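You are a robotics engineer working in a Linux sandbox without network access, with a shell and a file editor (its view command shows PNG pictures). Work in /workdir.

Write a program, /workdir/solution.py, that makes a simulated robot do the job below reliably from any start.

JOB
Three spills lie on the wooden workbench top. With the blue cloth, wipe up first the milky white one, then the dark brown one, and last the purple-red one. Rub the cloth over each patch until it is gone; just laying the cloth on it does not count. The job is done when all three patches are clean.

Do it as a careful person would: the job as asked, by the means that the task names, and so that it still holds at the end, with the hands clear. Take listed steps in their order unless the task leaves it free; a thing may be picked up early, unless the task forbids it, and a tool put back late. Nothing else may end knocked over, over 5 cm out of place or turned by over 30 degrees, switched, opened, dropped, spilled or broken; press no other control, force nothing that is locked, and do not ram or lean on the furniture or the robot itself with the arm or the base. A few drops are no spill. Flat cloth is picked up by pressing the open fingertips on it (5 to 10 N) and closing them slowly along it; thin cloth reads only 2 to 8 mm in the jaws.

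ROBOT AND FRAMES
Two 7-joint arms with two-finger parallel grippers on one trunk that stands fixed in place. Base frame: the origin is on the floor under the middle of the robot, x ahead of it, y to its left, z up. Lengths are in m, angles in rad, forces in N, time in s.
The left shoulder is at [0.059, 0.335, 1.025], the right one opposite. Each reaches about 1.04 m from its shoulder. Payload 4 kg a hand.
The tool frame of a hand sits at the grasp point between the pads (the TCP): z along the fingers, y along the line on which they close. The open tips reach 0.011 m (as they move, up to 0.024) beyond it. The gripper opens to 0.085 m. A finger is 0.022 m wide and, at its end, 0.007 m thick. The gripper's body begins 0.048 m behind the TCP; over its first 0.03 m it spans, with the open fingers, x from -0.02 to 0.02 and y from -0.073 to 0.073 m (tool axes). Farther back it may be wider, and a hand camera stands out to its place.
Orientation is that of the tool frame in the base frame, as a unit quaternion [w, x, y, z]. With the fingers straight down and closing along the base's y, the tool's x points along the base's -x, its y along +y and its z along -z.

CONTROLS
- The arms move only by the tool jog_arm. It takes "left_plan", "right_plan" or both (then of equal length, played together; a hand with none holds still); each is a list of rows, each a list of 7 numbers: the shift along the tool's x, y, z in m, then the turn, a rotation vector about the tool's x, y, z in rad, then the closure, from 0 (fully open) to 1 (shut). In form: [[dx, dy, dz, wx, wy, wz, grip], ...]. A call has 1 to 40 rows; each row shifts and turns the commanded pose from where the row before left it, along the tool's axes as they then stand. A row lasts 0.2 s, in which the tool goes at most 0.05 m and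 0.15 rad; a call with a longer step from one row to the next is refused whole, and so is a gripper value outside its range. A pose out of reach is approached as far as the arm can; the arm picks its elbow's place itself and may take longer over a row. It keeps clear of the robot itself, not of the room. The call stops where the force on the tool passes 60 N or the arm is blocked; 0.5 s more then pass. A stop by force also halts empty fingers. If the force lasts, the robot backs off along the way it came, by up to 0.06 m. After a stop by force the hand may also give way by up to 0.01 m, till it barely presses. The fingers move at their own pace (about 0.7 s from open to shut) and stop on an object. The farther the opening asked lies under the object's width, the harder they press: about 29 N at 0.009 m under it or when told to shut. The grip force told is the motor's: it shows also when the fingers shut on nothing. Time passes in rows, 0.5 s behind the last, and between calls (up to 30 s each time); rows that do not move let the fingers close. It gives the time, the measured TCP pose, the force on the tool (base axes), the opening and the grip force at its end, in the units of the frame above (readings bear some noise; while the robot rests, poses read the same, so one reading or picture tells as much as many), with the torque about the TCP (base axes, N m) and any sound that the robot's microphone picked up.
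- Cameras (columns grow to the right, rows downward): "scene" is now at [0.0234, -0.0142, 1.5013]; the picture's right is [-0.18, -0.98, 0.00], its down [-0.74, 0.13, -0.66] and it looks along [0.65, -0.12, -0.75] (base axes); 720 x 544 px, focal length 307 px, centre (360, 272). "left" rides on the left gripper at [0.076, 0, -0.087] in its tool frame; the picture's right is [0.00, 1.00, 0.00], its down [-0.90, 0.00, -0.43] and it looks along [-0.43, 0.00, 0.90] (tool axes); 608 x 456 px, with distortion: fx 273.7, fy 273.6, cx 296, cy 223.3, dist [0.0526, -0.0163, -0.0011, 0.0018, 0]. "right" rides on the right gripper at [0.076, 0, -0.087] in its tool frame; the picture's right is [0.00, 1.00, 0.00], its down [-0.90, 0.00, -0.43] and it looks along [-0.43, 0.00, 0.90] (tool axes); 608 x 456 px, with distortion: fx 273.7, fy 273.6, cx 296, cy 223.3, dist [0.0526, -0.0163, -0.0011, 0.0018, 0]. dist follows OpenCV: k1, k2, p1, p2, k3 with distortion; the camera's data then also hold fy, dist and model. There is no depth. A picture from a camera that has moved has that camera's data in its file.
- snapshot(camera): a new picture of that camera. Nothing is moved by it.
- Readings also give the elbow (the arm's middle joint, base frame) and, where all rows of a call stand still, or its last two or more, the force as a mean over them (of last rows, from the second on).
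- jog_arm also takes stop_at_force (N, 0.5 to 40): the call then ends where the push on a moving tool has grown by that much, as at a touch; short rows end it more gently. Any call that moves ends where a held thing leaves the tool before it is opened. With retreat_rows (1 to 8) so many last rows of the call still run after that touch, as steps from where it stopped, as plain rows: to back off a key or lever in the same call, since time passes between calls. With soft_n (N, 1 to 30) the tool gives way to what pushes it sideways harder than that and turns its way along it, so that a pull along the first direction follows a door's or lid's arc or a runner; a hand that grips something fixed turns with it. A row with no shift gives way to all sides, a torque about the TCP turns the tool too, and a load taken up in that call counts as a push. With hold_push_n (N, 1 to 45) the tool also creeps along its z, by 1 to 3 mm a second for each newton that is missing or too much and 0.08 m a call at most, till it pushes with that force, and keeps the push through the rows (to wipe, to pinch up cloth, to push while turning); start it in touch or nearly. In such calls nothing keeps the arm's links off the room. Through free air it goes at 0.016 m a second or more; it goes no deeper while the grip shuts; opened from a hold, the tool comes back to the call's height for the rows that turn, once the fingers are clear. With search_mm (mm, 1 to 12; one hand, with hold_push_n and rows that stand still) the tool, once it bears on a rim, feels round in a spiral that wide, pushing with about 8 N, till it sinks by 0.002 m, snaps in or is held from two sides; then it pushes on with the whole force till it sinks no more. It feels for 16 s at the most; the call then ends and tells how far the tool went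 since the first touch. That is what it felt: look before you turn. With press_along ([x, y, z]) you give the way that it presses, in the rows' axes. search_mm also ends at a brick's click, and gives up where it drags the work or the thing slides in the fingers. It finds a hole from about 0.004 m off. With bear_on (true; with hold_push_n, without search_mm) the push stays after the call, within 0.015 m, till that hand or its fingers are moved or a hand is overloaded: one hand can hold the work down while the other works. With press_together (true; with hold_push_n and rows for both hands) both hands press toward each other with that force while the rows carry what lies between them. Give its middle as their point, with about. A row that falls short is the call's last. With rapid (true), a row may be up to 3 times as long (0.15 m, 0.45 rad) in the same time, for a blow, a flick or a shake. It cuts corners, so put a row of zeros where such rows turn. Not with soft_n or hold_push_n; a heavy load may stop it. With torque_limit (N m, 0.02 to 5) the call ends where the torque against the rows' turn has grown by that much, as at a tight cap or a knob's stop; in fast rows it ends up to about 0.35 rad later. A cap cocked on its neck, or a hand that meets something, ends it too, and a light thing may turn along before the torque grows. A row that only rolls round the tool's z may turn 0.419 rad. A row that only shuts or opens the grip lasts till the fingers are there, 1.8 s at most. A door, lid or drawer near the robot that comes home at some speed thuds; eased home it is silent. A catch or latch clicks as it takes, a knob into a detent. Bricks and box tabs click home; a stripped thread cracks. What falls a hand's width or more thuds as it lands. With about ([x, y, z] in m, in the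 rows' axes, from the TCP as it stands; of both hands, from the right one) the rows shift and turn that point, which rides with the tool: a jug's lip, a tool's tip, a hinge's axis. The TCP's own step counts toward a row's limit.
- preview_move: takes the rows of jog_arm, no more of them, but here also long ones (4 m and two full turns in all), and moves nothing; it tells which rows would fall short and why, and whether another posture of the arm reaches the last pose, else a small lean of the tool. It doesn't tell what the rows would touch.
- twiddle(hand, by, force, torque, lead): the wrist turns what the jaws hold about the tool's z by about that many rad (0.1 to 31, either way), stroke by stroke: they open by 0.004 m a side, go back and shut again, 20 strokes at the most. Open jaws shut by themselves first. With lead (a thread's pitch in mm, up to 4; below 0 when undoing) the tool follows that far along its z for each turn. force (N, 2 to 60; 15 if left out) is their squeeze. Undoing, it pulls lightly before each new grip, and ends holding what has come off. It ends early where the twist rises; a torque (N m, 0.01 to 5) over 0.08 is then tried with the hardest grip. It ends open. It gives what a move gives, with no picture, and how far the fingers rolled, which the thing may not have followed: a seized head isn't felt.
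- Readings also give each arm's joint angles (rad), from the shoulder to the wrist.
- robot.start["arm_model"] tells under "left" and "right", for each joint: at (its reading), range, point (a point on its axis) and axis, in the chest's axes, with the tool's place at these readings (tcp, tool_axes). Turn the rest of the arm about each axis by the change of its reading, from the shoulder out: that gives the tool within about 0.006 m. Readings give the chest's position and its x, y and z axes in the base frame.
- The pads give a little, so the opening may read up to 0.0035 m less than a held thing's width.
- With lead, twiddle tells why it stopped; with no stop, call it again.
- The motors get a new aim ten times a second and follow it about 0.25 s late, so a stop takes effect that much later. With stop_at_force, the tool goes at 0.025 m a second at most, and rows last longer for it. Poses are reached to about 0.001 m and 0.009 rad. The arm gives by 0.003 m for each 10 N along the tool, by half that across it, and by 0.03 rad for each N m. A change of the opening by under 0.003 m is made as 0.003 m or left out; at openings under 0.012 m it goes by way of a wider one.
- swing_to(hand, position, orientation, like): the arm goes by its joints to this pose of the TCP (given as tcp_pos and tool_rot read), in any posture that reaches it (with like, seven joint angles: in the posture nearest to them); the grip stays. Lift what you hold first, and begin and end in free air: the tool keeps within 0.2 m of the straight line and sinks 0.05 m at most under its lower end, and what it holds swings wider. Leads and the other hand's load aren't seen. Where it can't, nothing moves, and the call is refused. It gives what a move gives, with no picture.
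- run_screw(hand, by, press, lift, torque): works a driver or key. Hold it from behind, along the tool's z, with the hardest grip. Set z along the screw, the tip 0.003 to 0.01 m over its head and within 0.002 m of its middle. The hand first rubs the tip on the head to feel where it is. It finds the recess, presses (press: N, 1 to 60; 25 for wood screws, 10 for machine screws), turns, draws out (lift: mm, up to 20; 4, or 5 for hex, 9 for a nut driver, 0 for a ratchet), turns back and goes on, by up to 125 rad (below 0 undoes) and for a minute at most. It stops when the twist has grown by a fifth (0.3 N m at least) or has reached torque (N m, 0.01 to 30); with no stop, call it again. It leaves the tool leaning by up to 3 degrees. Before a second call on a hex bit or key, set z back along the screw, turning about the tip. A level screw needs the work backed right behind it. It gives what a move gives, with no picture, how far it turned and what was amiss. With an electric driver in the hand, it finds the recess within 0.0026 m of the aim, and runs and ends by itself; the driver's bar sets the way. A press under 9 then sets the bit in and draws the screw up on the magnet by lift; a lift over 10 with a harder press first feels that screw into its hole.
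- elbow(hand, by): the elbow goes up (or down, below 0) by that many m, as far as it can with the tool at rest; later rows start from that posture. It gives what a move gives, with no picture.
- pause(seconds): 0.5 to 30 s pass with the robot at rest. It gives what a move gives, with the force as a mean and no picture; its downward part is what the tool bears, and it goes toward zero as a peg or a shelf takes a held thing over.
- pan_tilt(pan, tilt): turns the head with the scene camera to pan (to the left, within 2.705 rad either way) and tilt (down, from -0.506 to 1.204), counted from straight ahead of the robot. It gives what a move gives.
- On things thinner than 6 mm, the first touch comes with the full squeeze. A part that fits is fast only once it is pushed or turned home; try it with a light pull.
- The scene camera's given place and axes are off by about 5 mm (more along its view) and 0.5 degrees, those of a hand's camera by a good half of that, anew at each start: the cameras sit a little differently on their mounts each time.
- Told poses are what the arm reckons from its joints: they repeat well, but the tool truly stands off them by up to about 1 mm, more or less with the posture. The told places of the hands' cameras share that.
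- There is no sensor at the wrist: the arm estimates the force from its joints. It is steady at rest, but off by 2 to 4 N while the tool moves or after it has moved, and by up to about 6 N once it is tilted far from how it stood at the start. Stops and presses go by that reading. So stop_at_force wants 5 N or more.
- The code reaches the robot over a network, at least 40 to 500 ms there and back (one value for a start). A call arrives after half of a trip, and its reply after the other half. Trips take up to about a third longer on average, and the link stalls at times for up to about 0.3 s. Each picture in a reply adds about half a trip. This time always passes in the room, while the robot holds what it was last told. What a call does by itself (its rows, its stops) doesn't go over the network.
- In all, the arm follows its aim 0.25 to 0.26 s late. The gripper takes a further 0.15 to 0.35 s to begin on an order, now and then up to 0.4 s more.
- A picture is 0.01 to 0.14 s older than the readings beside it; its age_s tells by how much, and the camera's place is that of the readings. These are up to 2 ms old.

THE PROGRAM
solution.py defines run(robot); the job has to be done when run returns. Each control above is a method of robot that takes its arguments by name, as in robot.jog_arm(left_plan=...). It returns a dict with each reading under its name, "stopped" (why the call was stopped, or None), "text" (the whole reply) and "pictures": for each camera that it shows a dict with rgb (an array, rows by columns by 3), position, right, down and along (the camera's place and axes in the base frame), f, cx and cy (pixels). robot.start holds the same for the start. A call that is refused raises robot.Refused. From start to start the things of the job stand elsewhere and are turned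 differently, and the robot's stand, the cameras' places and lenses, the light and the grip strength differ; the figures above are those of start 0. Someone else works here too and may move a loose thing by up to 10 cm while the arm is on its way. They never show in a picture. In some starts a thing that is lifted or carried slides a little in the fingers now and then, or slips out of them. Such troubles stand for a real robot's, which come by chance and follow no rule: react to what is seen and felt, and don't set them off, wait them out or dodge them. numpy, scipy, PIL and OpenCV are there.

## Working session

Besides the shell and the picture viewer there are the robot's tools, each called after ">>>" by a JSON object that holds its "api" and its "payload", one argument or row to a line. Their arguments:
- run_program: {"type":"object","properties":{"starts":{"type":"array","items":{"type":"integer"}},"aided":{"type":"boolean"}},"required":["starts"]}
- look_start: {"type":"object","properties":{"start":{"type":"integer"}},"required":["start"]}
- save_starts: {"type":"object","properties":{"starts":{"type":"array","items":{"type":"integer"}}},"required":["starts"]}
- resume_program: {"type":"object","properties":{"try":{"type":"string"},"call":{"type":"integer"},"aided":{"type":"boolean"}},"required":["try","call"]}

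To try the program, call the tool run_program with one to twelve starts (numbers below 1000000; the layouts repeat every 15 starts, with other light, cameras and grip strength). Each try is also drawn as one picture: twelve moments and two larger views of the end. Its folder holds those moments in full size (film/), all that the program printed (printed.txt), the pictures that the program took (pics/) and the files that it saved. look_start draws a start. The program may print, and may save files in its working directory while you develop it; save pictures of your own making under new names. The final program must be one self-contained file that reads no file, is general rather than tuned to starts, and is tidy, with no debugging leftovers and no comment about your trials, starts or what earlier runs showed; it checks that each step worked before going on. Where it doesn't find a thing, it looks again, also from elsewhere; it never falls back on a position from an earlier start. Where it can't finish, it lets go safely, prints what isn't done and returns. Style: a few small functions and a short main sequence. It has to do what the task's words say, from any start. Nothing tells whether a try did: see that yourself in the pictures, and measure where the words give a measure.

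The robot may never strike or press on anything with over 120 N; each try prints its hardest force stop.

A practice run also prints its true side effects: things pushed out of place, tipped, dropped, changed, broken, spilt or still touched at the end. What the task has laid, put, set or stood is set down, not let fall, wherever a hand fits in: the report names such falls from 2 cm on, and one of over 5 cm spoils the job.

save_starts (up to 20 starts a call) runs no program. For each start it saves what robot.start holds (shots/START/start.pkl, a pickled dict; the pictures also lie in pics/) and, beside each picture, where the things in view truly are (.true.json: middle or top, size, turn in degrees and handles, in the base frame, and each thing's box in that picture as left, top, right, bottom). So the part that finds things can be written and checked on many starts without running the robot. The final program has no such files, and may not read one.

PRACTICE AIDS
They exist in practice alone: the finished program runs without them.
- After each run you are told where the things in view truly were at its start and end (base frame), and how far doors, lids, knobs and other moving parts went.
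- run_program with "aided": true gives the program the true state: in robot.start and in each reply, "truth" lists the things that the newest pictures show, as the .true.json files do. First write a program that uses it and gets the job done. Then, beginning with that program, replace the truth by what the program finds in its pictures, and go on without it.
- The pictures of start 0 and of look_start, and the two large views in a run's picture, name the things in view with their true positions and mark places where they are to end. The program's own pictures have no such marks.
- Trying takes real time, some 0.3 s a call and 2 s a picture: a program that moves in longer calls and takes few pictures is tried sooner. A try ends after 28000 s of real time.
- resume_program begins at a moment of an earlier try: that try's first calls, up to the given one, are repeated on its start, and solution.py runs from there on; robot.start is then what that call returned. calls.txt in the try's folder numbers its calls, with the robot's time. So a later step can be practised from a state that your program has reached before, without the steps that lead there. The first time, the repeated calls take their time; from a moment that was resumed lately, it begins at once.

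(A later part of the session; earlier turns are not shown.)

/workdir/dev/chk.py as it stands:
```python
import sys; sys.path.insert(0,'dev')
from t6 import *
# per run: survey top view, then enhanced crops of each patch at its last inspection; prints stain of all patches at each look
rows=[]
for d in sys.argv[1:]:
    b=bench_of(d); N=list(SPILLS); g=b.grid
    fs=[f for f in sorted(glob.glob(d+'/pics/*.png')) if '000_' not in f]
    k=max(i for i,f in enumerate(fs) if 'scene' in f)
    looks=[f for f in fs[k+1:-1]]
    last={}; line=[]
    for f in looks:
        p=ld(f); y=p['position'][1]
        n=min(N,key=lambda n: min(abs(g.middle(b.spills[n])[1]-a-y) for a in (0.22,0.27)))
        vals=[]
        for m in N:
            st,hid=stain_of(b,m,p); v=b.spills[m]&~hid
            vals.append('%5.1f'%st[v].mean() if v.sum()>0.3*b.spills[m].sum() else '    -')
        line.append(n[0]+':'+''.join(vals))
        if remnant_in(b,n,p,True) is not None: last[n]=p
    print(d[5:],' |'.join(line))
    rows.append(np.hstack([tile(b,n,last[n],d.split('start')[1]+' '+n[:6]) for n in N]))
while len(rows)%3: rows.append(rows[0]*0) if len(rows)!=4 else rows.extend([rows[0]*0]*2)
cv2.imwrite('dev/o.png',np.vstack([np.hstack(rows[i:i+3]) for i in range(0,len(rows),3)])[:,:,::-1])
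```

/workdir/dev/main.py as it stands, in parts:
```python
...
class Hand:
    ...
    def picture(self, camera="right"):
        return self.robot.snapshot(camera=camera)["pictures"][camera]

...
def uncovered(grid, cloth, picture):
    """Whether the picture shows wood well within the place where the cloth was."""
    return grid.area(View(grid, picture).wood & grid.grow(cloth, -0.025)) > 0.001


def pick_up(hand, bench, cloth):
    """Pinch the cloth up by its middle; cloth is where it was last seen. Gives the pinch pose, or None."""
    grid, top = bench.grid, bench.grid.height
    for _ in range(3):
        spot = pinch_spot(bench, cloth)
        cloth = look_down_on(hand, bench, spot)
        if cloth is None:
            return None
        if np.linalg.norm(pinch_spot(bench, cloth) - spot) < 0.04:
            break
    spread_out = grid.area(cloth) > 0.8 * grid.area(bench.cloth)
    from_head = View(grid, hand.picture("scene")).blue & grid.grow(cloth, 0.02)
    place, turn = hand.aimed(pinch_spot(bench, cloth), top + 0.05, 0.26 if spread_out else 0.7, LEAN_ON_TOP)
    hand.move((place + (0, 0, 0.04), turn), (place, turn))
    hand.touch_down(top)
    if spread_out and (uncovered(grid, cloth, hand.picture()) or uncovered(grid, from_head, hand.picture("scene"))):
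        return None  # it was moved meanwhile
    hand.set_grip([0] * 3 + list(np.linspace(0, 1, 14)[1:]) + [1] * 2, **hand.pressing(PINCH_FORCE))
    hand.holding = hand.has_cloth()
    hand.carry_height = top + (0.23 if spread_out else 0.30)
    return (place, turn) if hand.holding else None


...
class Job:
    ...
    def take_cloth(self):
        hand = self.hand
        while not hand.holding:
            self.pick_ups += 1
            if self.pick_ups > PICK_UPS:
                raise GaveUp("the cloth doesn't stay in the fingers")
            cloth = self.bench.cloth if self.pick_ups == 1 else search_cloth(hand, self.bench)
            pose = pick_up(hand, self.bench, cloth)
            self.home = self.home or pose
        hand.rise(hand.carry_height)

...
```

View /workdir/dev/o.png

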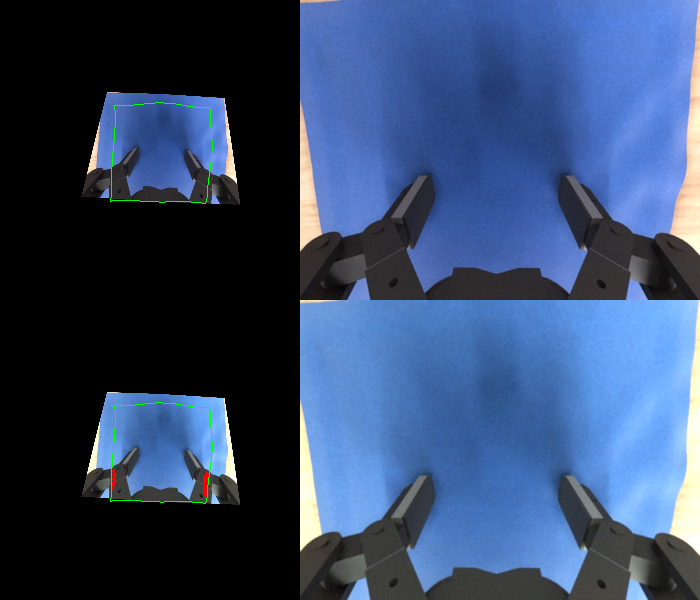

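```bash
cd /workdir && python - <<'EOF'
s=open('dev/main.py').read()
def rep(a,b):
    global s
    assert s.count(a)==1,a
    s=s.replace(a,b)
rep("def pick_up(hand, bench, cloth):","def pick_up(hand, bench, cloth, wary):")
rep('''    if spread_out and (uncovered(grid, cloth, hand.picture()) or uncovered(grid, from_head, hand.picture("scene"))):
        return None  # it was moved meanwhile
''','''    if wary and spread_out:
        if uncovered(grid, cloth, hand.picture()) or uncovered(grid, from_head, hand.picture("scene")):
            return None  # it was moved meanwhile
''')
rep('''            pose = pick_up(hand, self.bench, cloth)
''','''            pose = pick_up(hand, self.bench, cloth, wary=self.pick_ups <= 4)  # a false alarm mustn't block the job
''')
open('dev/main.py','w').write(s)
EOF
awk 'length>120' dev/main.py; cp dev/main.py solution.py; cp dev/main.py dev/main_v3.py; python -c "import solution"; python -m pyflakes solution.py 2>/dev/null; md5sum solution.py
python -c "
for s in (5100,6202,7314,8425,9036,10547): print(s,s%15)"
```

```text
5cea9273d86aadb3b62de15dc8271884  solution.py
5100 0
6202 7
7314 9
8425 10
9036 6
10547 2
```

>>> {"api": "run_program", "payload": {
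  "starts": [5100,6202,7314,8425,9036]
}}

```text
start 5100: the program ran to its end; ended at 198 s after 78 calls; force stops 0; side effects: none; picture: runs/015_start5100/film.png
truly, at the start (base frame, m): microfibre cloth middle [0.792, -0.372, 0.883], its own corners [[0.669, -0.246, 0.883], [0.665, -0.485, 0.883], [0.906, -0.492, 0.883], [0.911, -0.253, 0.883]], 100% lying open
truly, at the end (base frame, m): microfibre cloth middle [0.797, -0.375, 0.902], its own corners [[0.757, -0.398, 0.883], [0.807, -0.403, 0.884], [0.816, -0.412, 0.884], [0.858, -0.332, 0.883]], 22% lying open; sanding block middle [0.828, -0.59, 0.895], turned -20.0 degrees; vice screw bar middle [0.558, 0.67, 0.926], turned to -0.0 degrees (shut 0.0, open 200.0); vice jaw middle [0.633, 0.67, 0.95], slid to -0.0 (shut 0.0, open 0.08); sponge middle [1.0, -0.48, 0.896]; kitchen scale tare button middle [1.002, -0.225, 0.899], slid to -0.0 (shut 0.0, open 0.002); right workbench drawer middle [0.858, -0.272, 0.741], slid to 0.0 (shut 0.0, open 0.385); measuring jug middle [1.128, -0.39, 0.952], turned -60.0 degrees
truly, parts that move: vice screw bar turns from 0 (shut) to 200 (open) degrees: -0 at the start, -0 to -0 on the way, -0 at the end; vice jaw slides from 0 (shut) to 80 (open) mm: -0 at the start, -0 to -0 on the way, -0 at the end; kitchen scale tare button slides from 0 (shut) to 2 (open) mm: -0 at the start, -0 to -0 on the way, -0 at the end; right workbench drawer slides from 0 (shut) to 385 (open) mm: 0 at the start, 0 to 0 on the way, 0 at the end; bucket handle turns from 93 (shut) to -93 (open) degrees: 93 at the start, 93 to 93 on the way, 93 at the end; bottom tool chest drawer slides from 0 (shut) to 215 (open) mm: 0 at the start, 0 to 0 on the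 way, 0 at the end; third tool chest drawer slides from 0 (shut) to 215 (open) mm: 0 at the start, 0 to 0 on the way, 0 at the end; second tool chest drawer slides from 0 (shut) to 215 (open) mm: 0 at the start, 0 to 0 on the way, 0 at the end
The milky white spill is gone.
The dark brown spill is gone.
The purple-red spill is gone.

start 6202: the program ran to its end; ended at 242 s after 84 calls; force stops 0; side effects: none; picture: runs/015_start6202/film.png
truly, at the start (base frame, m): microfibre cloth middle [0.692, -0.322, 0.883], its own corners [[0.569, -0.196, 0.883], [0.565, -0.435, 0.883], [0.806, -0.442, 0.883], [0.811, -0.203, 0.883]], 100% lying open
truly, at the end (base frame, m): microfibre cloth middle [0.693, -0.313, 0.901], its own corners [[0.632, -0.303, 0.895], [0.641, -0.298, 0.886], [0.76, -0.304, 0.883], [0.725, -0.264, 0.883]], 22% lying open; sanding block middle [0.728, -0.54, 0.895], turned -20.0 degrees; vice jaw middle [0.533, 0.72, 0.95], slid to -0.0 (shut 0.0, open 0.08); vice screw bar middle [0.458, 0.72, 0.926], turned to -0.0 degrees (shut 0.0, open 200.0); kitchen scale tare button middle [0.928, -0.195, 0.899], slid to -0.0 (shut 0.0, open 0.002); sponge middle [0.926, -0.45, 0.896]; right workbench drawer middle [0.758, -0.222, 0.741], slid to 0.0 (shut 0.0, open 0.385)
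truly, parts that move: right workbench drawer slides from 0 (shut) to 385 (open) mm: 0 at the start, 0 to 0 on the way, 0 at the end; kitchen scale tare button slides from 0 (shut) to 2 (open) mm: -0 at the start, -0 to -0 on the way, -0 at the end; vice jaw slides from 0 (shut) to 80 (open) mm: -0 at the start, -0 to -0 on the way, -0 at the end; vice screw bar turns from 0 (shut) to 200 (open) degrees: -0 at the start, -0 to -0 on the way, -0 at the end; bucket handle turns from 93 (shut) to -93 (open) degrees: 93 at the start, 93 to 93 on the way, 93 at the end; small spray bottle trigger turns from 0 (shut) to 20 (open) degrees: -0 at the start, -0 to -0 on the way, -0 at the end; bottom tool chest drawer slides from 0 (shut) to 215 (open) mm: 0 at the start, 0 to 0 on the way, 0 at the end; third tool chest drawer slides from 0 (shut) to 215 (open) mm: 0 at the start, 0 to 0 on the way, 0 at the end
The milky white spill is gone.
The dark brown spill is gone.
The purple-red spill is gone.

start 7314: the program ran to its end; ended at 251 s after 87 calls; force stops 0; side effects: none; picture: runs/015_start7314/film.png
truly, at the start (base frame, m): microfibre cloth middle [0.792, -0.422, 0.883], its own corners [[0.669, -0.296, 0.883], [0.665, -0.535, 0.883], [0.906, -0.542, 0.883], [0.911, -0.303, 0.883]], 100% lying open
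truly, at the end (base frame, m): microfibre cloth middle [0.788, -0.397, 0.899], its own corners [[0.757, -0.381, 0.882], [0.748, -0.363, 0.882], [0.884, -0.42, 0.883], [0.812, -0.344, 0.883]], 23% lying open; vice screw bar middle [0.558, 0.62, 0.926], turned to -0.0 degrees (shut 0.0, open 200.0); sanding block middle [0.828, -0.64, 0.895], turned -20.0 degrees; vice jaw middle [0.633, 0.62, 0.95], slid to -0.0 (shut 0.0, open 0.08); sponge middle [1.0, -0.508, 0.896]; kitchen scale tare button middle [1.002, -0.253, 0.899], slid to -0.0 (shut 0.0, open 0.002); right workbench drawer middle [0.858, -0.322, 0.741], slid to 0.0 (shut 0.0, open 0.385); measuring jug middle [1.128, -0.418, 0.952], turned -60.0 degrees
truly, parts that move: vice screw bar turns from 0 (shut) to 200 (open) degrees: -0 at the start, -0 to -0 on the way, -0 at the end; vice jaw slides from 0 (shut) to 80 (open) mm: -0 at the start, -0 to -0 on the way, -0 at the end; kitchen scale tare button slides from 0 (shut) to 2 (open) mm: -0 at the start, -0 to -0 on the way, -0 at the end; right workbench drawer slides from 0 (shut) to 385 (open) mm: 0 at the start, 0 to 0 on the way, 0 at the end; small spray bottle trigger turns from 0 (shut) to 20 (open) degrees: -0 at the start, -0 to -0 on the way, -0 at the end; bucket handle turns from 93 (shut) to -93 (open) degrees: 93 at the start, 93 to 93 on the way, 93 at the end; bottom tool chest drawer slides from 0 (shut) to 215 (open) mm: 0 at the start, 0 to 0 on the way, 0 at the end; third tool chest drawer slides from 0 (shut) to 215 (open) mm: 0 at the start, 0 to 0 on the way, 0 at the end
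The milky white spill is gone.
The dark brown spill is gone.
The purple-red spill is gone.

start 8425: the program ran to its end; ended at 238 s after 83 calls; force stops 0; side effects: none; picture: runs/015_start8425/film.png
truly, at the start (base frame, m): microfibre cloth middle [0.792, -0.372, 0.883], its own corners [[0.669, -0.246, 0.883], [0.665, -0.485, 0.883], [0.906, -0.492, 0.883], [0.911, -0.253, 0.883]], 100% lying open
truly, at the end (base frame, m): microfibre cloth middle [0.787, -0.373, 0.902], its own corners [[0.756, -0.368, 0.882], [0.786, -0.369, 0.885], [0.836, -0.404, 0.885], [0.822, -0.318, 0.883]], 20% lying open; sanding block middle [0.828, -0.59, 0.895], turned -20.0 degrees; vice screw bar middle [0.558, 0.67, 0.926], turned to -0.0 degrees (shut 0.0, open 200.0); vice jaw middle [0.633, 0.67, 0.95], slid to -0.0 (shut 0.0, open 0.08); sponge middle [1.033, -0.5, 0.896]; right workbench drawer middle [0.858, -0.272, 0.741], slid to 0.0 (shut 0.0, open 0.385)
truly, parts that move: vice screw bar turns from 0 (shut) to 200 (open) degrees: -0 at the start, -0 to -0 on the way, -0 at the end; vice jaw slides from 0 (shut) to 80 (open) mm: -0 at the start, -0 to -0 on the way, -0 at the end; kitchen scale tare button slides from 0 (shut) to 2 (open) mm: -0 at the start, -0 to -0 on the way, -0 at the end; right workbench drawer slides from 0 (shut) to 385 (open) mm: 0 at the start, 0 to 0 on the way, 0 at the end; bucket handle turns from 93 (shut) to -93 (open) degrees: 93 at the start, 93 to 93 on the way, 93 at the end; bottom tool chest drawer slides from 0 (shut) to 215 (open) mm: 0 at the start, 0 to 0 on the way, 0 at the end; third tool chest drawer slides from 0 (shut) to 215 (open) mm: 0 at the start, 0 to 0 on the way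, 0 at the end; second tool chest drawer slides from 0 (shut) to 215 (open) mm: 0 at the start, 0 to 0 on the way, 0 at the end
The milky white spill is gone.
The dark brown spill is gone.
The purple-red spill is gone.

start 9036: the program ran to its end; ended at 229 s after 84 calls; force stops 0; side effects: none; picture: runs/015_start9036/film.png
truly, at the start (base frame, m): microfibre cloth middle [0.742, -0.372, 0.883], its own corners [[0.619, -0.246, 0.883], [0.615, -0.485, 0.883], [0.856, -0.492, 0.883], [0.861, -0.253, 0.883]], 100% lying open
truly, at the end (base frame, m): microfibre cloth middle [0.734, -0.36, 0.899], its own corners [[0.685, -0.342, 0.883], [0.695, -0.346, 0.883], [0.795, -0.355, 0.883], [0.769, -0.32, 0.882]], 25% lying open; vice screw bar middle [0.508, 0.67, 0.926], turned to -0.0 degrees (shut 0.0, open 200.0); sanding block middle [0.778, -0.59, 0.895], turned -20.0 degrees; vice jaw middle [0.583, 0.67, 0.95], slid to -0.0 (shut 0.0, open 0.08); right workbench drawer middle [0.808, -0.272, 0.741], slid to 0.0 (shut 0.0, open 0.385); sponge middle [0.996, -0.5, 0.896]
truly, parts that move: vice screw bar turns from 0 (shut) to 200 (open) degrees: -0 at the start, -0 to -0 on the way, -0 at the end; vice jaw slides from 0 (shut) to 80 (open) mm: -0 at the start, -0 to -0 on the way, -0 at the end; right workbench drawer slides from 0 (shut) to 385 (open) mm: 0 at the start, 0 to 0 on the way, 0 at the end; kitchen scale tare button slides from 0 (shut) to 2 (open) mm: -0 at the start, -0 to -0 on the way, -0 at the end; bucket handle turns from 93 (shut) to -93 (open) degrees: 93 at the start, 93 to 93 on the way, 93 at the end; bottom tool chest drawer slides from 0 (shut) to 215 (open) mm: 0 at the start, 0 to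 0 on the way, 0 at the end; third tool chest drawer slides from 0 (shut) to 215 (open) mm: 0 at the start, 0 to 0 on the way, 0 at the end; second tool chest drawer slides from 0 (shut) to 215 (open) mm: 0 at the start, 0 to 0 on the way, 0 at the end
The milky white spill is gone.
The dark brown spill is gone.
The purple-red spill is gone.
```

```bash
cd /workdir && md5sum solution.py && python dev/chk.py runs/015_*
```

```text
5cea9273d86aadb3b62de15dc8271884  solution.py
015_start5100 m:  0.5    - 37.2 |m: -0.6    - 37.5 |d: -0.9  3.0    - |d: -1.0  0.2    - |p:    -    -  1.1 |p:    -    - -0.3
015_start6202 m:  0.2    - 46.2 |m: -0.6    - 46.0 |d: -0.8  3.0    - |d: -0.8  0.1    - |d: -0.9  0.2    - |p:    -    -  1.5 |p:    -    - -0.3
015_start7314 m:  0.1    - 44.0 |m: -0.7    - 45.8 |d:    -  2.6    - |d:    - -0.1    - |d:    - -0.1    - |p:    -    -  1.4 |p:    -    - -0.2
015_start8425 m:  0.4    - 46.2 |m: -0.5    - 45.4 |d: -0.9  2.5    - |d: -1.0  0.1    - |d: -1.0  0.1    - |p:    -    -  1.2 |p:    -    - -0.2
015_start9036 m:  0.1    - 45.7 |m: -0.7    - 45.4 |d: -1.3  3.1    - |d: -1.2  0.1    - |d: -1.2  0.2    - |p:    -    -  1.4 |p:    -    - -0.5
```

View /workdir/dev/o.png

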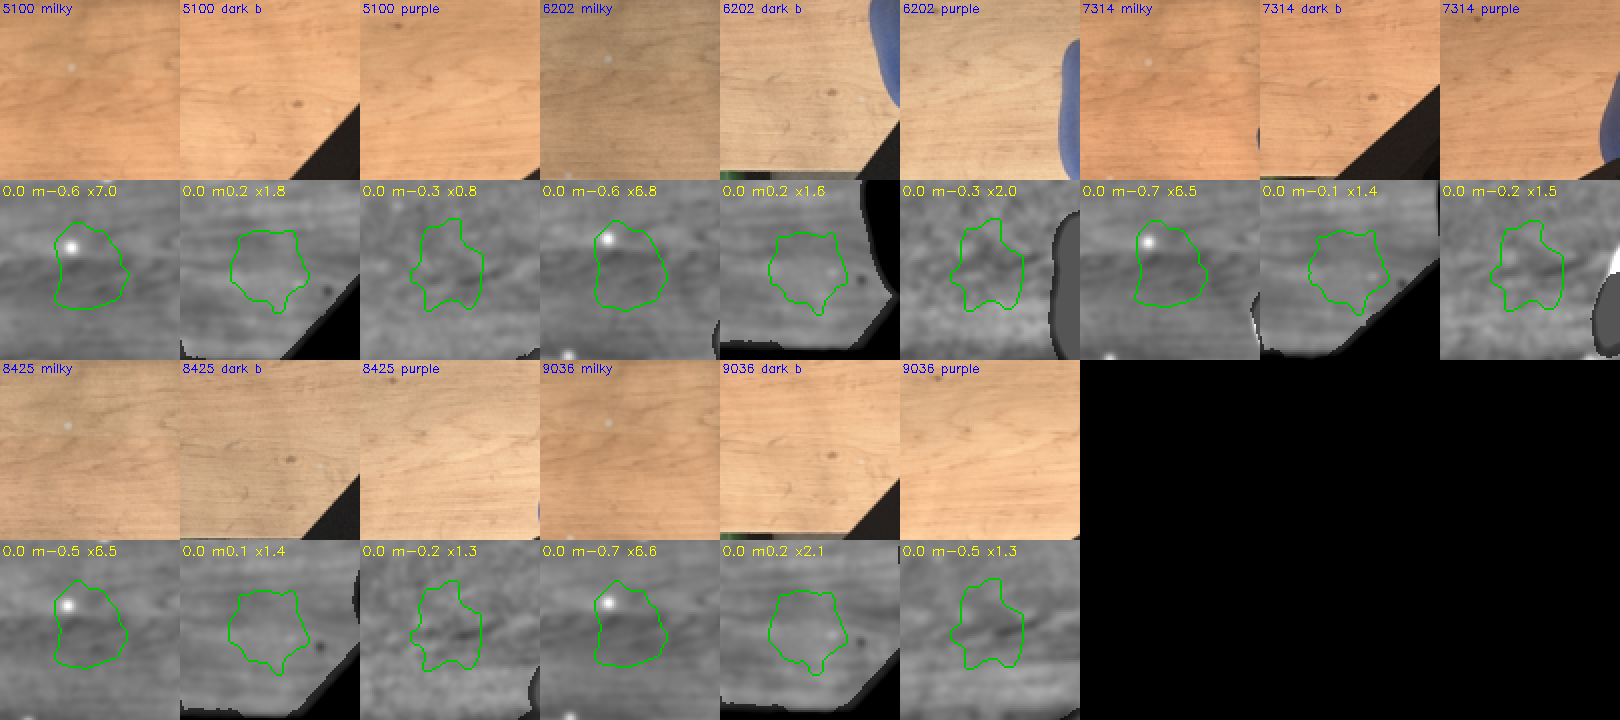

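```bash
cd /workdir && cat > dev/ends.py <<'EOF'
import sys,glob,cv2,numpy as np
rows=[]
for d in sys.argv[1:]:
    fs=sorted(glob.glob(d+'/film/*.png')); T=[]
    for f in fs[3:]:
        im=cv2.imread(f); h,w=im.shape[:2]
        c=im[int(h*.30):int(h*.66),int(w*.28):int(w*.80)]
        c=cv2.resize(c,(330,174),interpolation=cv2.INTER_AREA); cv2.putText(c,d.split('start')[1]+' '+f.split('_')[-1][:-4],(3,12),0,.45,(0,0,255)); T.append(c)
    rows.append(np.hstack([T[i] for i in (0,1,3,5,6,8)]))
cv2.imwrite('dev/o.png',np.vstack(rows))
EOF
python dev/ends.py runs/015_*
```

```text
(no output)
```

View /workdir/dev/o.png

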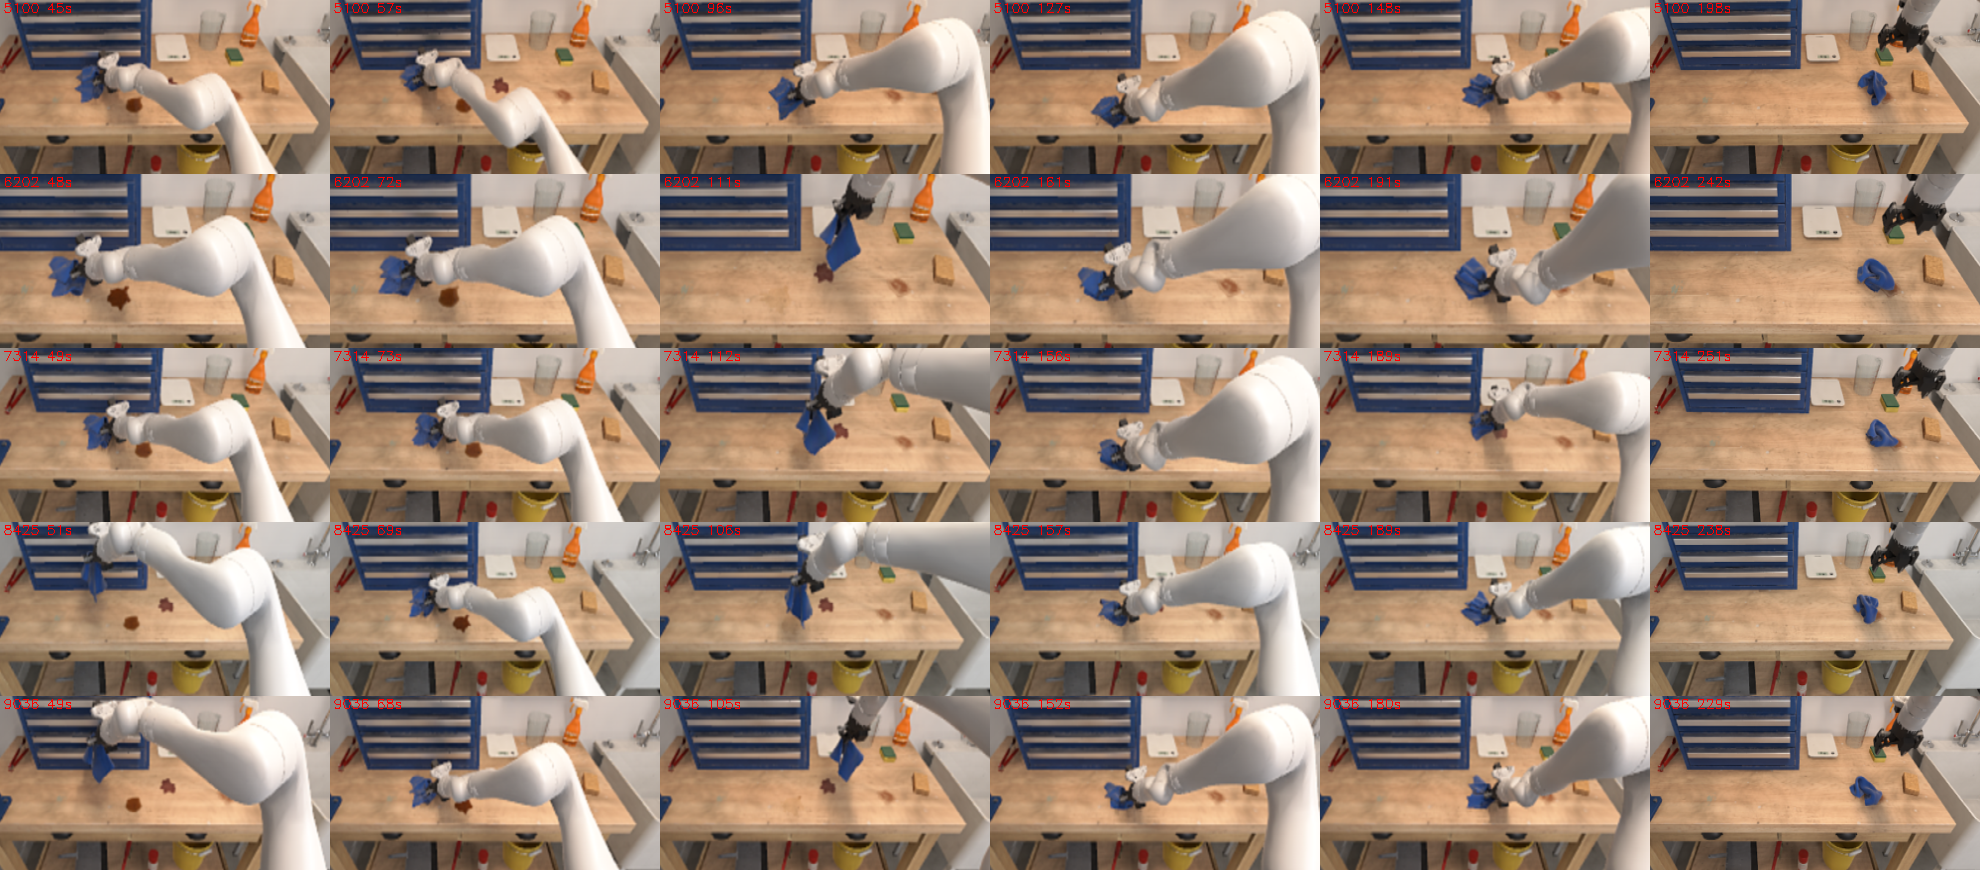

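>>> {"api": "run_program", "payload": {
  "starts": [10547,21014,33018,45008,57012]
}}

```text
start 10547: the program ran to its end; ended at 236 s after 84 calls; force stops 0; side effects: none; picture: runs/016_start10547/film.png
truly, at the start (base frame, m): microfibre cloth middle [0.692, -0.372, 0.883], its own corners [[0.569, -0.246, 0.883], [0.565, -0.485, 0.883], [0.806, -0.492, 0.883], [0.811, -0.253, 0.883]], 100% lying open
truly, at the end (base frame, m): microfibre cloth middle [0.701, -0.367, 0.902], its own corners [[0.639, -0.338, 0.893], [0.651, -0.342, 0.885], [0.739, -0.363, 0.882], [0.711, -0.337, 0.884]], 23% lying open; vice jaw middle [0.533, 0.67, 0.95], slid to -0.0 (shut 0.0, open 0.08); vice screw bar middle [0.458, 0.67, 0.926], turned to -0.0 degrees (shut 0.0, open 200.0); sanding block middle [0.728, -0.59, 0.895], turned -20.0 degrees; sponge middle [0.9, -0.45, 0.896]; kitchen scale tare button middle [0.902, -0.195, 0.899], slid to -0.0 (shut 0.0, open 0.002); right workbench drawer middle [0.758, -0.272, 0.741], slid to 0.0 (shut 0.0, open 0.385); measuring jug middle [1.028, -0.361, 0.952], turned -60.0 degrees
truly, parts that move: vice jaw slides from 0 (shut) to 80 (open) mm: -0 at the start, -0 to -0 on the way, -0 at the end; vice screw bar turns from 0 (shut) to 200 (open) degrees: -0 at the start, -0 to -0 on the way, -0 at the end; kitchen scale tare button slides from 0 (shut) to 2 (open) mm: -0 at the start, -0 to -0 on the way, -0 at the end; right workbench drawer slides from 0 (shut) to 385 (open) mm: 0 at the start, 0 to 0 on the way, 0 at the end; small spray bottle trigger turns from 0 (shut) to 20 (open) degrees: -0 at the start, -0 to -0 on the way, -0 at the end; bucket handle turns from 93 (shut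) to -93 (open) degrees: 93 at the start, 93 to 93 on the way, 93 at the end; bottom tool chest drawer slides from 0 (shut) to 215 (open) mm: 0 at the start, 0 to 0 on the way, 0 at the end; third tool chest drawer slides from 0 (shut) to 215 (open) mm: 0 at the start, 0 to 0 on the way, 0 at the end
The milky white spill is gone.
The dark brown spill is gone.
The purple-red spill is gone.

start 21014: the program ran to its end; ended at 205 s after 76 calls; force stops 0; side effects: none; picture: runs/016_start21014/film.png
truly, at the start (base frame, m): microfibre cloth middle [0.792, -0.372, 0.883], its own corners [[0.669, -0.246, 0.883], [0.665, -0.485, 0.883], [0.906, -0.492, 0.883], [0.911, -0.253, 0.883]], 100% lying open
truly, at the end (base frame, m): microfibre cloth middle [0.789, -0.394, 0.901], its own corners [[0.748, -0.341, 0.885], [0.769, -0.356, 0.884], [0.82, -0.412, 0.886], [0.864, -0.367, 0.886]], 26% lying open; sanding block middle [0.828, -0.59, 0.895], turned -20.0 degrees; vice screw bar middle [0.558, 0.67, 0.926], turned to -0.0 degrees (shut 0.0, open 200.0); vice jaw middle [0.633, 0.67, 0.95], slid to -0.0 (shut 0.0, open 0.08); right workbench drawer middle [0.858, -0.272, 0.741], slid to 0.0 (shut 0.0, open 0.385); sponge middle [1.049, -0.5, 0.896]
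truly, parts that move: vice screw bar turns from 0 (shut) to 200 (open) degrees: -0 at the start, -0 to -0 on the way, -0 at the end; vice jaw slides from 0 (shut) to 80 (open) mm: -0 at the start, -0 to -0 on the way, -0 at the end; right workbench drawer slides from 0 (shut) to 385 (open) mm: 0 at the start, 0 to 0 on the way, 0 at the end; kitchen scale tare button slides from 0 (shut) to 2 (open) mm: -0 at the start, -0 to -0 on the way, -0 at the end; bucket handle turns from 93 (shut) to -93 (open) degrees: 93 at the start, 93 to 93 on the way, 93 at the end; bottom tool chest drawer slides from 0 (shut) to 215 (open) mm: 0 at the start, 0 to 0 on the way, 0 at the end; third tool chest drawer slides from 0 (shut) to 215 (open) mm: 0 at the start, 0 to 0 on the way, 0 at the end; second tool chest drawer slides from 0 (shut) to 215 (open) mm: 0 at the start, 0 to 0 on the way, 0 at the end
The milky white spill is gone.
The dark brown spill is gone.
The purple-red spill is gone.

start 33018: the program ran to its end; ended at 261 s after 84 calls; force stops 0; side effects: none; picture: runs/016_start33018/film.png
truly, at the start (base frame, m): microfibre cloth middle [0.692, -0.422, 0.883], its own corners [[0.569, -0.296, 0.883], [0.565, -0.535, 0.883], [0.806, -0.542, 0.883], [0.811, -0.303, 0.883]], 100% lying open
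truly, at the end (base frame, m): microfibre cloth middle [0.684, -0.418, 0.901], its own corners [[0.61, -0.388, 0.883], [0.635, -0.374, 0.885], [0.732, -0.406, 0.883], [0.705, -0.401, 0.885]], 23% lying open; vice jaw middle [0.533, 0.62, 0.95], slid to -0.0 (shut 0.0, open 0.08); vice screw bar middle [0.458, 0.62, 0.926], turned to -0.0 degrees (shut 0.0, open 200.0); sanding block middle [0.728, -0.64, 0.895], turned -20.0 degrees; kitchen scale tare button middle [0.902, -0.345, 0.899], slid to -0.0 (shut 0.0, open 0.002); sponge middle [0.9, -0.6, 0.896]; right workbench drawer middle [0.758, -0.322, 0.741], slid to 0.0 (shut 0.0, open 0.385)
truly, parts that move: kitchen scale tare button slides from 0 (shut) to 2 (open) mm: -0 at the start, -0 to -0 on the way, -0 at the end; right workbench drawer slides from 0 (shut) to 385 (open) mm: 0 at the start, 0 to 0 on the way, 0 at the end; vice jaw slides from 0 (shut) to 80 (open) mm: -0 at the start, -0 to -0 on the way, -0 at the end; vice screw bar turns from 0 (shut) to 200 (open) degrees: -0 at the start, -0 to -0 on the way, -0 at the end; bucket handle turns from 93 (shut) to -93 (open) degrees: 93 at the start, 93 to 93 on the way, 93 at the end; small spray bottle trigger turns from 0 (shut) to 20 (open) degrees: -0 at the start, -0 to -0 on the way, -0 at the end; bottom tool chest drawer slides from 0 (shut) to 215 (open) mm: 0 at the start, 0 to 0 on the way, 0 at the end; third tool chest drawer slides from 0 (shut) to 215 (open) mm: 0 at the start, 0 to 0 on the way, 0 at the end
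The milky white spill is gone.
The dark brown spill is gone.
The purple-red spill is gone.

start 45008: the program ran to its end; ended at 237 s after 87 calls; force stops 0; side effects: none; picture: runs/016_start45008/film.png
truly, at the start (base frame, m): microfibre cloth middle [0.742, -0.422, 0.883], its own corners [[0.619, -0.296, 0.883], [0.615, -0.535, 0.883], [0.856, -0.542, 0.883], [0.861, -0.303, 0.883]], 100% lying open
truly, at the end (base frame, m): microfibre cloth middle [0.748, -0.42, 0.899], its own corners [[0.699, -0.407, 0.883], [0.711, -0.379, 0.885], [0.813, -0.396, 0.886], [0.76, -0.383, 0.883]], 25% lying open; vice screw bar middle [0.508, 0.62, 0.926], turned to -0.0 degrees (shut 0.0, open 200.0); vice jaw middle [0.583, 0.62, 0.95], slid to -0.0 (shut 0.0, open 0.08); sanding block middle [0.778, -0.64, 0.895], turned -20.0 degrees; sponge middle [0.95, -0.505, 0.896]; kitchen scale tare button middle [0.952, -0.25, 0.899], slid to -0.0 (shut 0.0, open 0.002); right workbench drawer middle [0.808, -0.322, 0.741], slid to 0.0 (shut 0.0, open 0.385); measuring jug middle [1.078, -0.415, 0.952], turned -60.0 degrees
truly, parts that move: vice screw bar turns from 0 (shut) to 200 (open) degrees: -0 at the start, -0 to -0 on the way, -0 at the end; vice jaw slides from 0 (shut) to 80 (open) mm: -0 at the start, -0 to -0 on the way, -0 at the end; kitchen scale tare button slides from 0 (shut) to 2 (open) mm: -0 at the start, -0 to -0 on the way, -0 at the end; right workbench drawer slides from 0 (shut) to 385 (open) mm: 0 at the start, 0 to 0 on the way, 0 at the end; small spray bottle trigger turns from 0 (shut) to 20 (open) degrees: -0 at the start, -0 to -0 on the way, -0 at the end; bucket handle turns from 93 (shut) to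 -93 (open) degrees: 93 at the start, 93 to 93 on the way, 93 at the end; bottom tool chest drawer slides from 0 (shut) to 215 (open) mm: 0 at the start, 0 to 0 on the way, 0 at the end; third tool chest drawer slides from 0 (shut) to 215 (open) mm: 0 at the start, 0 to 0 on the way, 0 at the end
The milky white spill is gone.
The dark brown spill is gone.
The purple-red spill is gone.

start 57012: the program ran to its end; ended at 225 s after 87 calls; force stops 0; side effects: none; picture: runs/016_start57012/film.png
truly, at the start (base frame, m): microfibre cloth middle [0.692, -0.372, 0.883], its own corners [[0.569, -0.246, 0.883], [0.565, -0.485, 0.883], [0.806, -0.492, 0.883], [0.811, -0.253, 0.883]], 100% lying open
truly, at the end (base frame, m): microfibre cloth middle [0.689, -0.365, 0.902], its own corners [[0.643, -0.358, 0.884], [0.651, -0.343, 0.883], [0.731, -0.352, 0.883], [0.705, -0.33, 0.883]], 21% lying open; vice jaw middle [0.533, 0.67, 0.95], slid to -0.0 (shut 0.0, open 0.08); vice screw bar middle [0.458, 0.67, 0.926], turned to -0.0 degrees (shut 0.0, open 200.0); sanding block middle [0.728, -0.59, 0.895], turned -20.0 degrees; sponge middle [0.9, -0.447, 0.896]; kitchen scale tare button middle [0.902, -0.192, 0.899], slid to -0.0 (shut 0.0, open 0.002); right workbench drawer middle [0.758, -0.272, 0.741], slid to 0.0 (shut 0.0, open 0.385); measuring jug middle [1.028, -0.357, 0.952], turned -60.0 degrees
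truly, parts that move: vice jaw slides from 0 (shut) to 80 (open) mm: -0 at the start, -0 to -0 on the way, -0 at the end; vice screw bar turns from 0 (shut) to 200 (open) degrees: -0 at the start, -0 to -0 on the way, -0 at the end; right workbench drawer slides from 0 (shut) to 385 (open) mm: 0 at the start, 0 to 0 on the way, 0 at the end; kitchen scale tare button slides from 0 (shut) to 2 (open) mm: -0 at the start, -0 to -0 on the way, -0 at the end; bucket handle turns from 93 (shut) to -93 (open) degrees: 93 at the start, 93 to 93 on the way, 93 at the end; bottom tool chest drawer slides from 0 (shut) to 215 (open) mm: 0 at the start, 0 to 0 on the way, 0 at the end; third tool chest drawer slides from 0 (shut) to 215 (open) mm: 0 at the start, 0 to 0 on the way, 0 at the end; second tool chest drawer slides from 0 (shut) to 215 (open) mm: 0 at the start, 0 to 0 on the way, 0 at the end
The milky white spill is gone.
The dark brown spill is gone.
The purple-red spill is gone.
```

```bash
cd /workdir && md5sum solution.py && python dev/ends.py runs/016_* && cp dev/o.png dev/o2.png && python dev/chk.py runs/016_*
```

```text
5cea9273d86aadb3b62de15dc8271884  solution.py
016_start10547 m:  0.4    - 45.3 |m: -0.5    - 45.4 |d: -1.1  2.8    - |d: -1.1  0.1    - |d: -1.1  0.1    - |p:    -    -  1.5 |p:    -    -  0.1
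016_start21014 m:  0.2    - 43.2 |m: -0.5    - 39.7 |d: -0.9  2.6    - |d: -1.0 -0.1    - |p:    -    -  1.2 |p:    -    -  0.2
016_start33018 m:  0.1    - 46.0 |m: -0.7    - 46.1 |d:    -  3.4    - |d:    -  0.1 37.9 |d:    - -0.1 36.8 |p:    -    -  0.9 |p:    -    - -0.7
016_start45008 m:  0.3    - 42.9 |m: -0.5    - 43.6 |d:    -  2.2    - |d:    - -0.2    - |d:    - -0.2    - |p:    -    -  1.4 |p:    -    -  0.3
016_start57012 m:  0.2    - 46.1 |m: -0.6    - 47.0 |d: -1.1  2.9    - |d: -1.2  0.2    - |d: -1.2  0.2    - |p:    -    -  1.2 |p:    -    - -0.6
```

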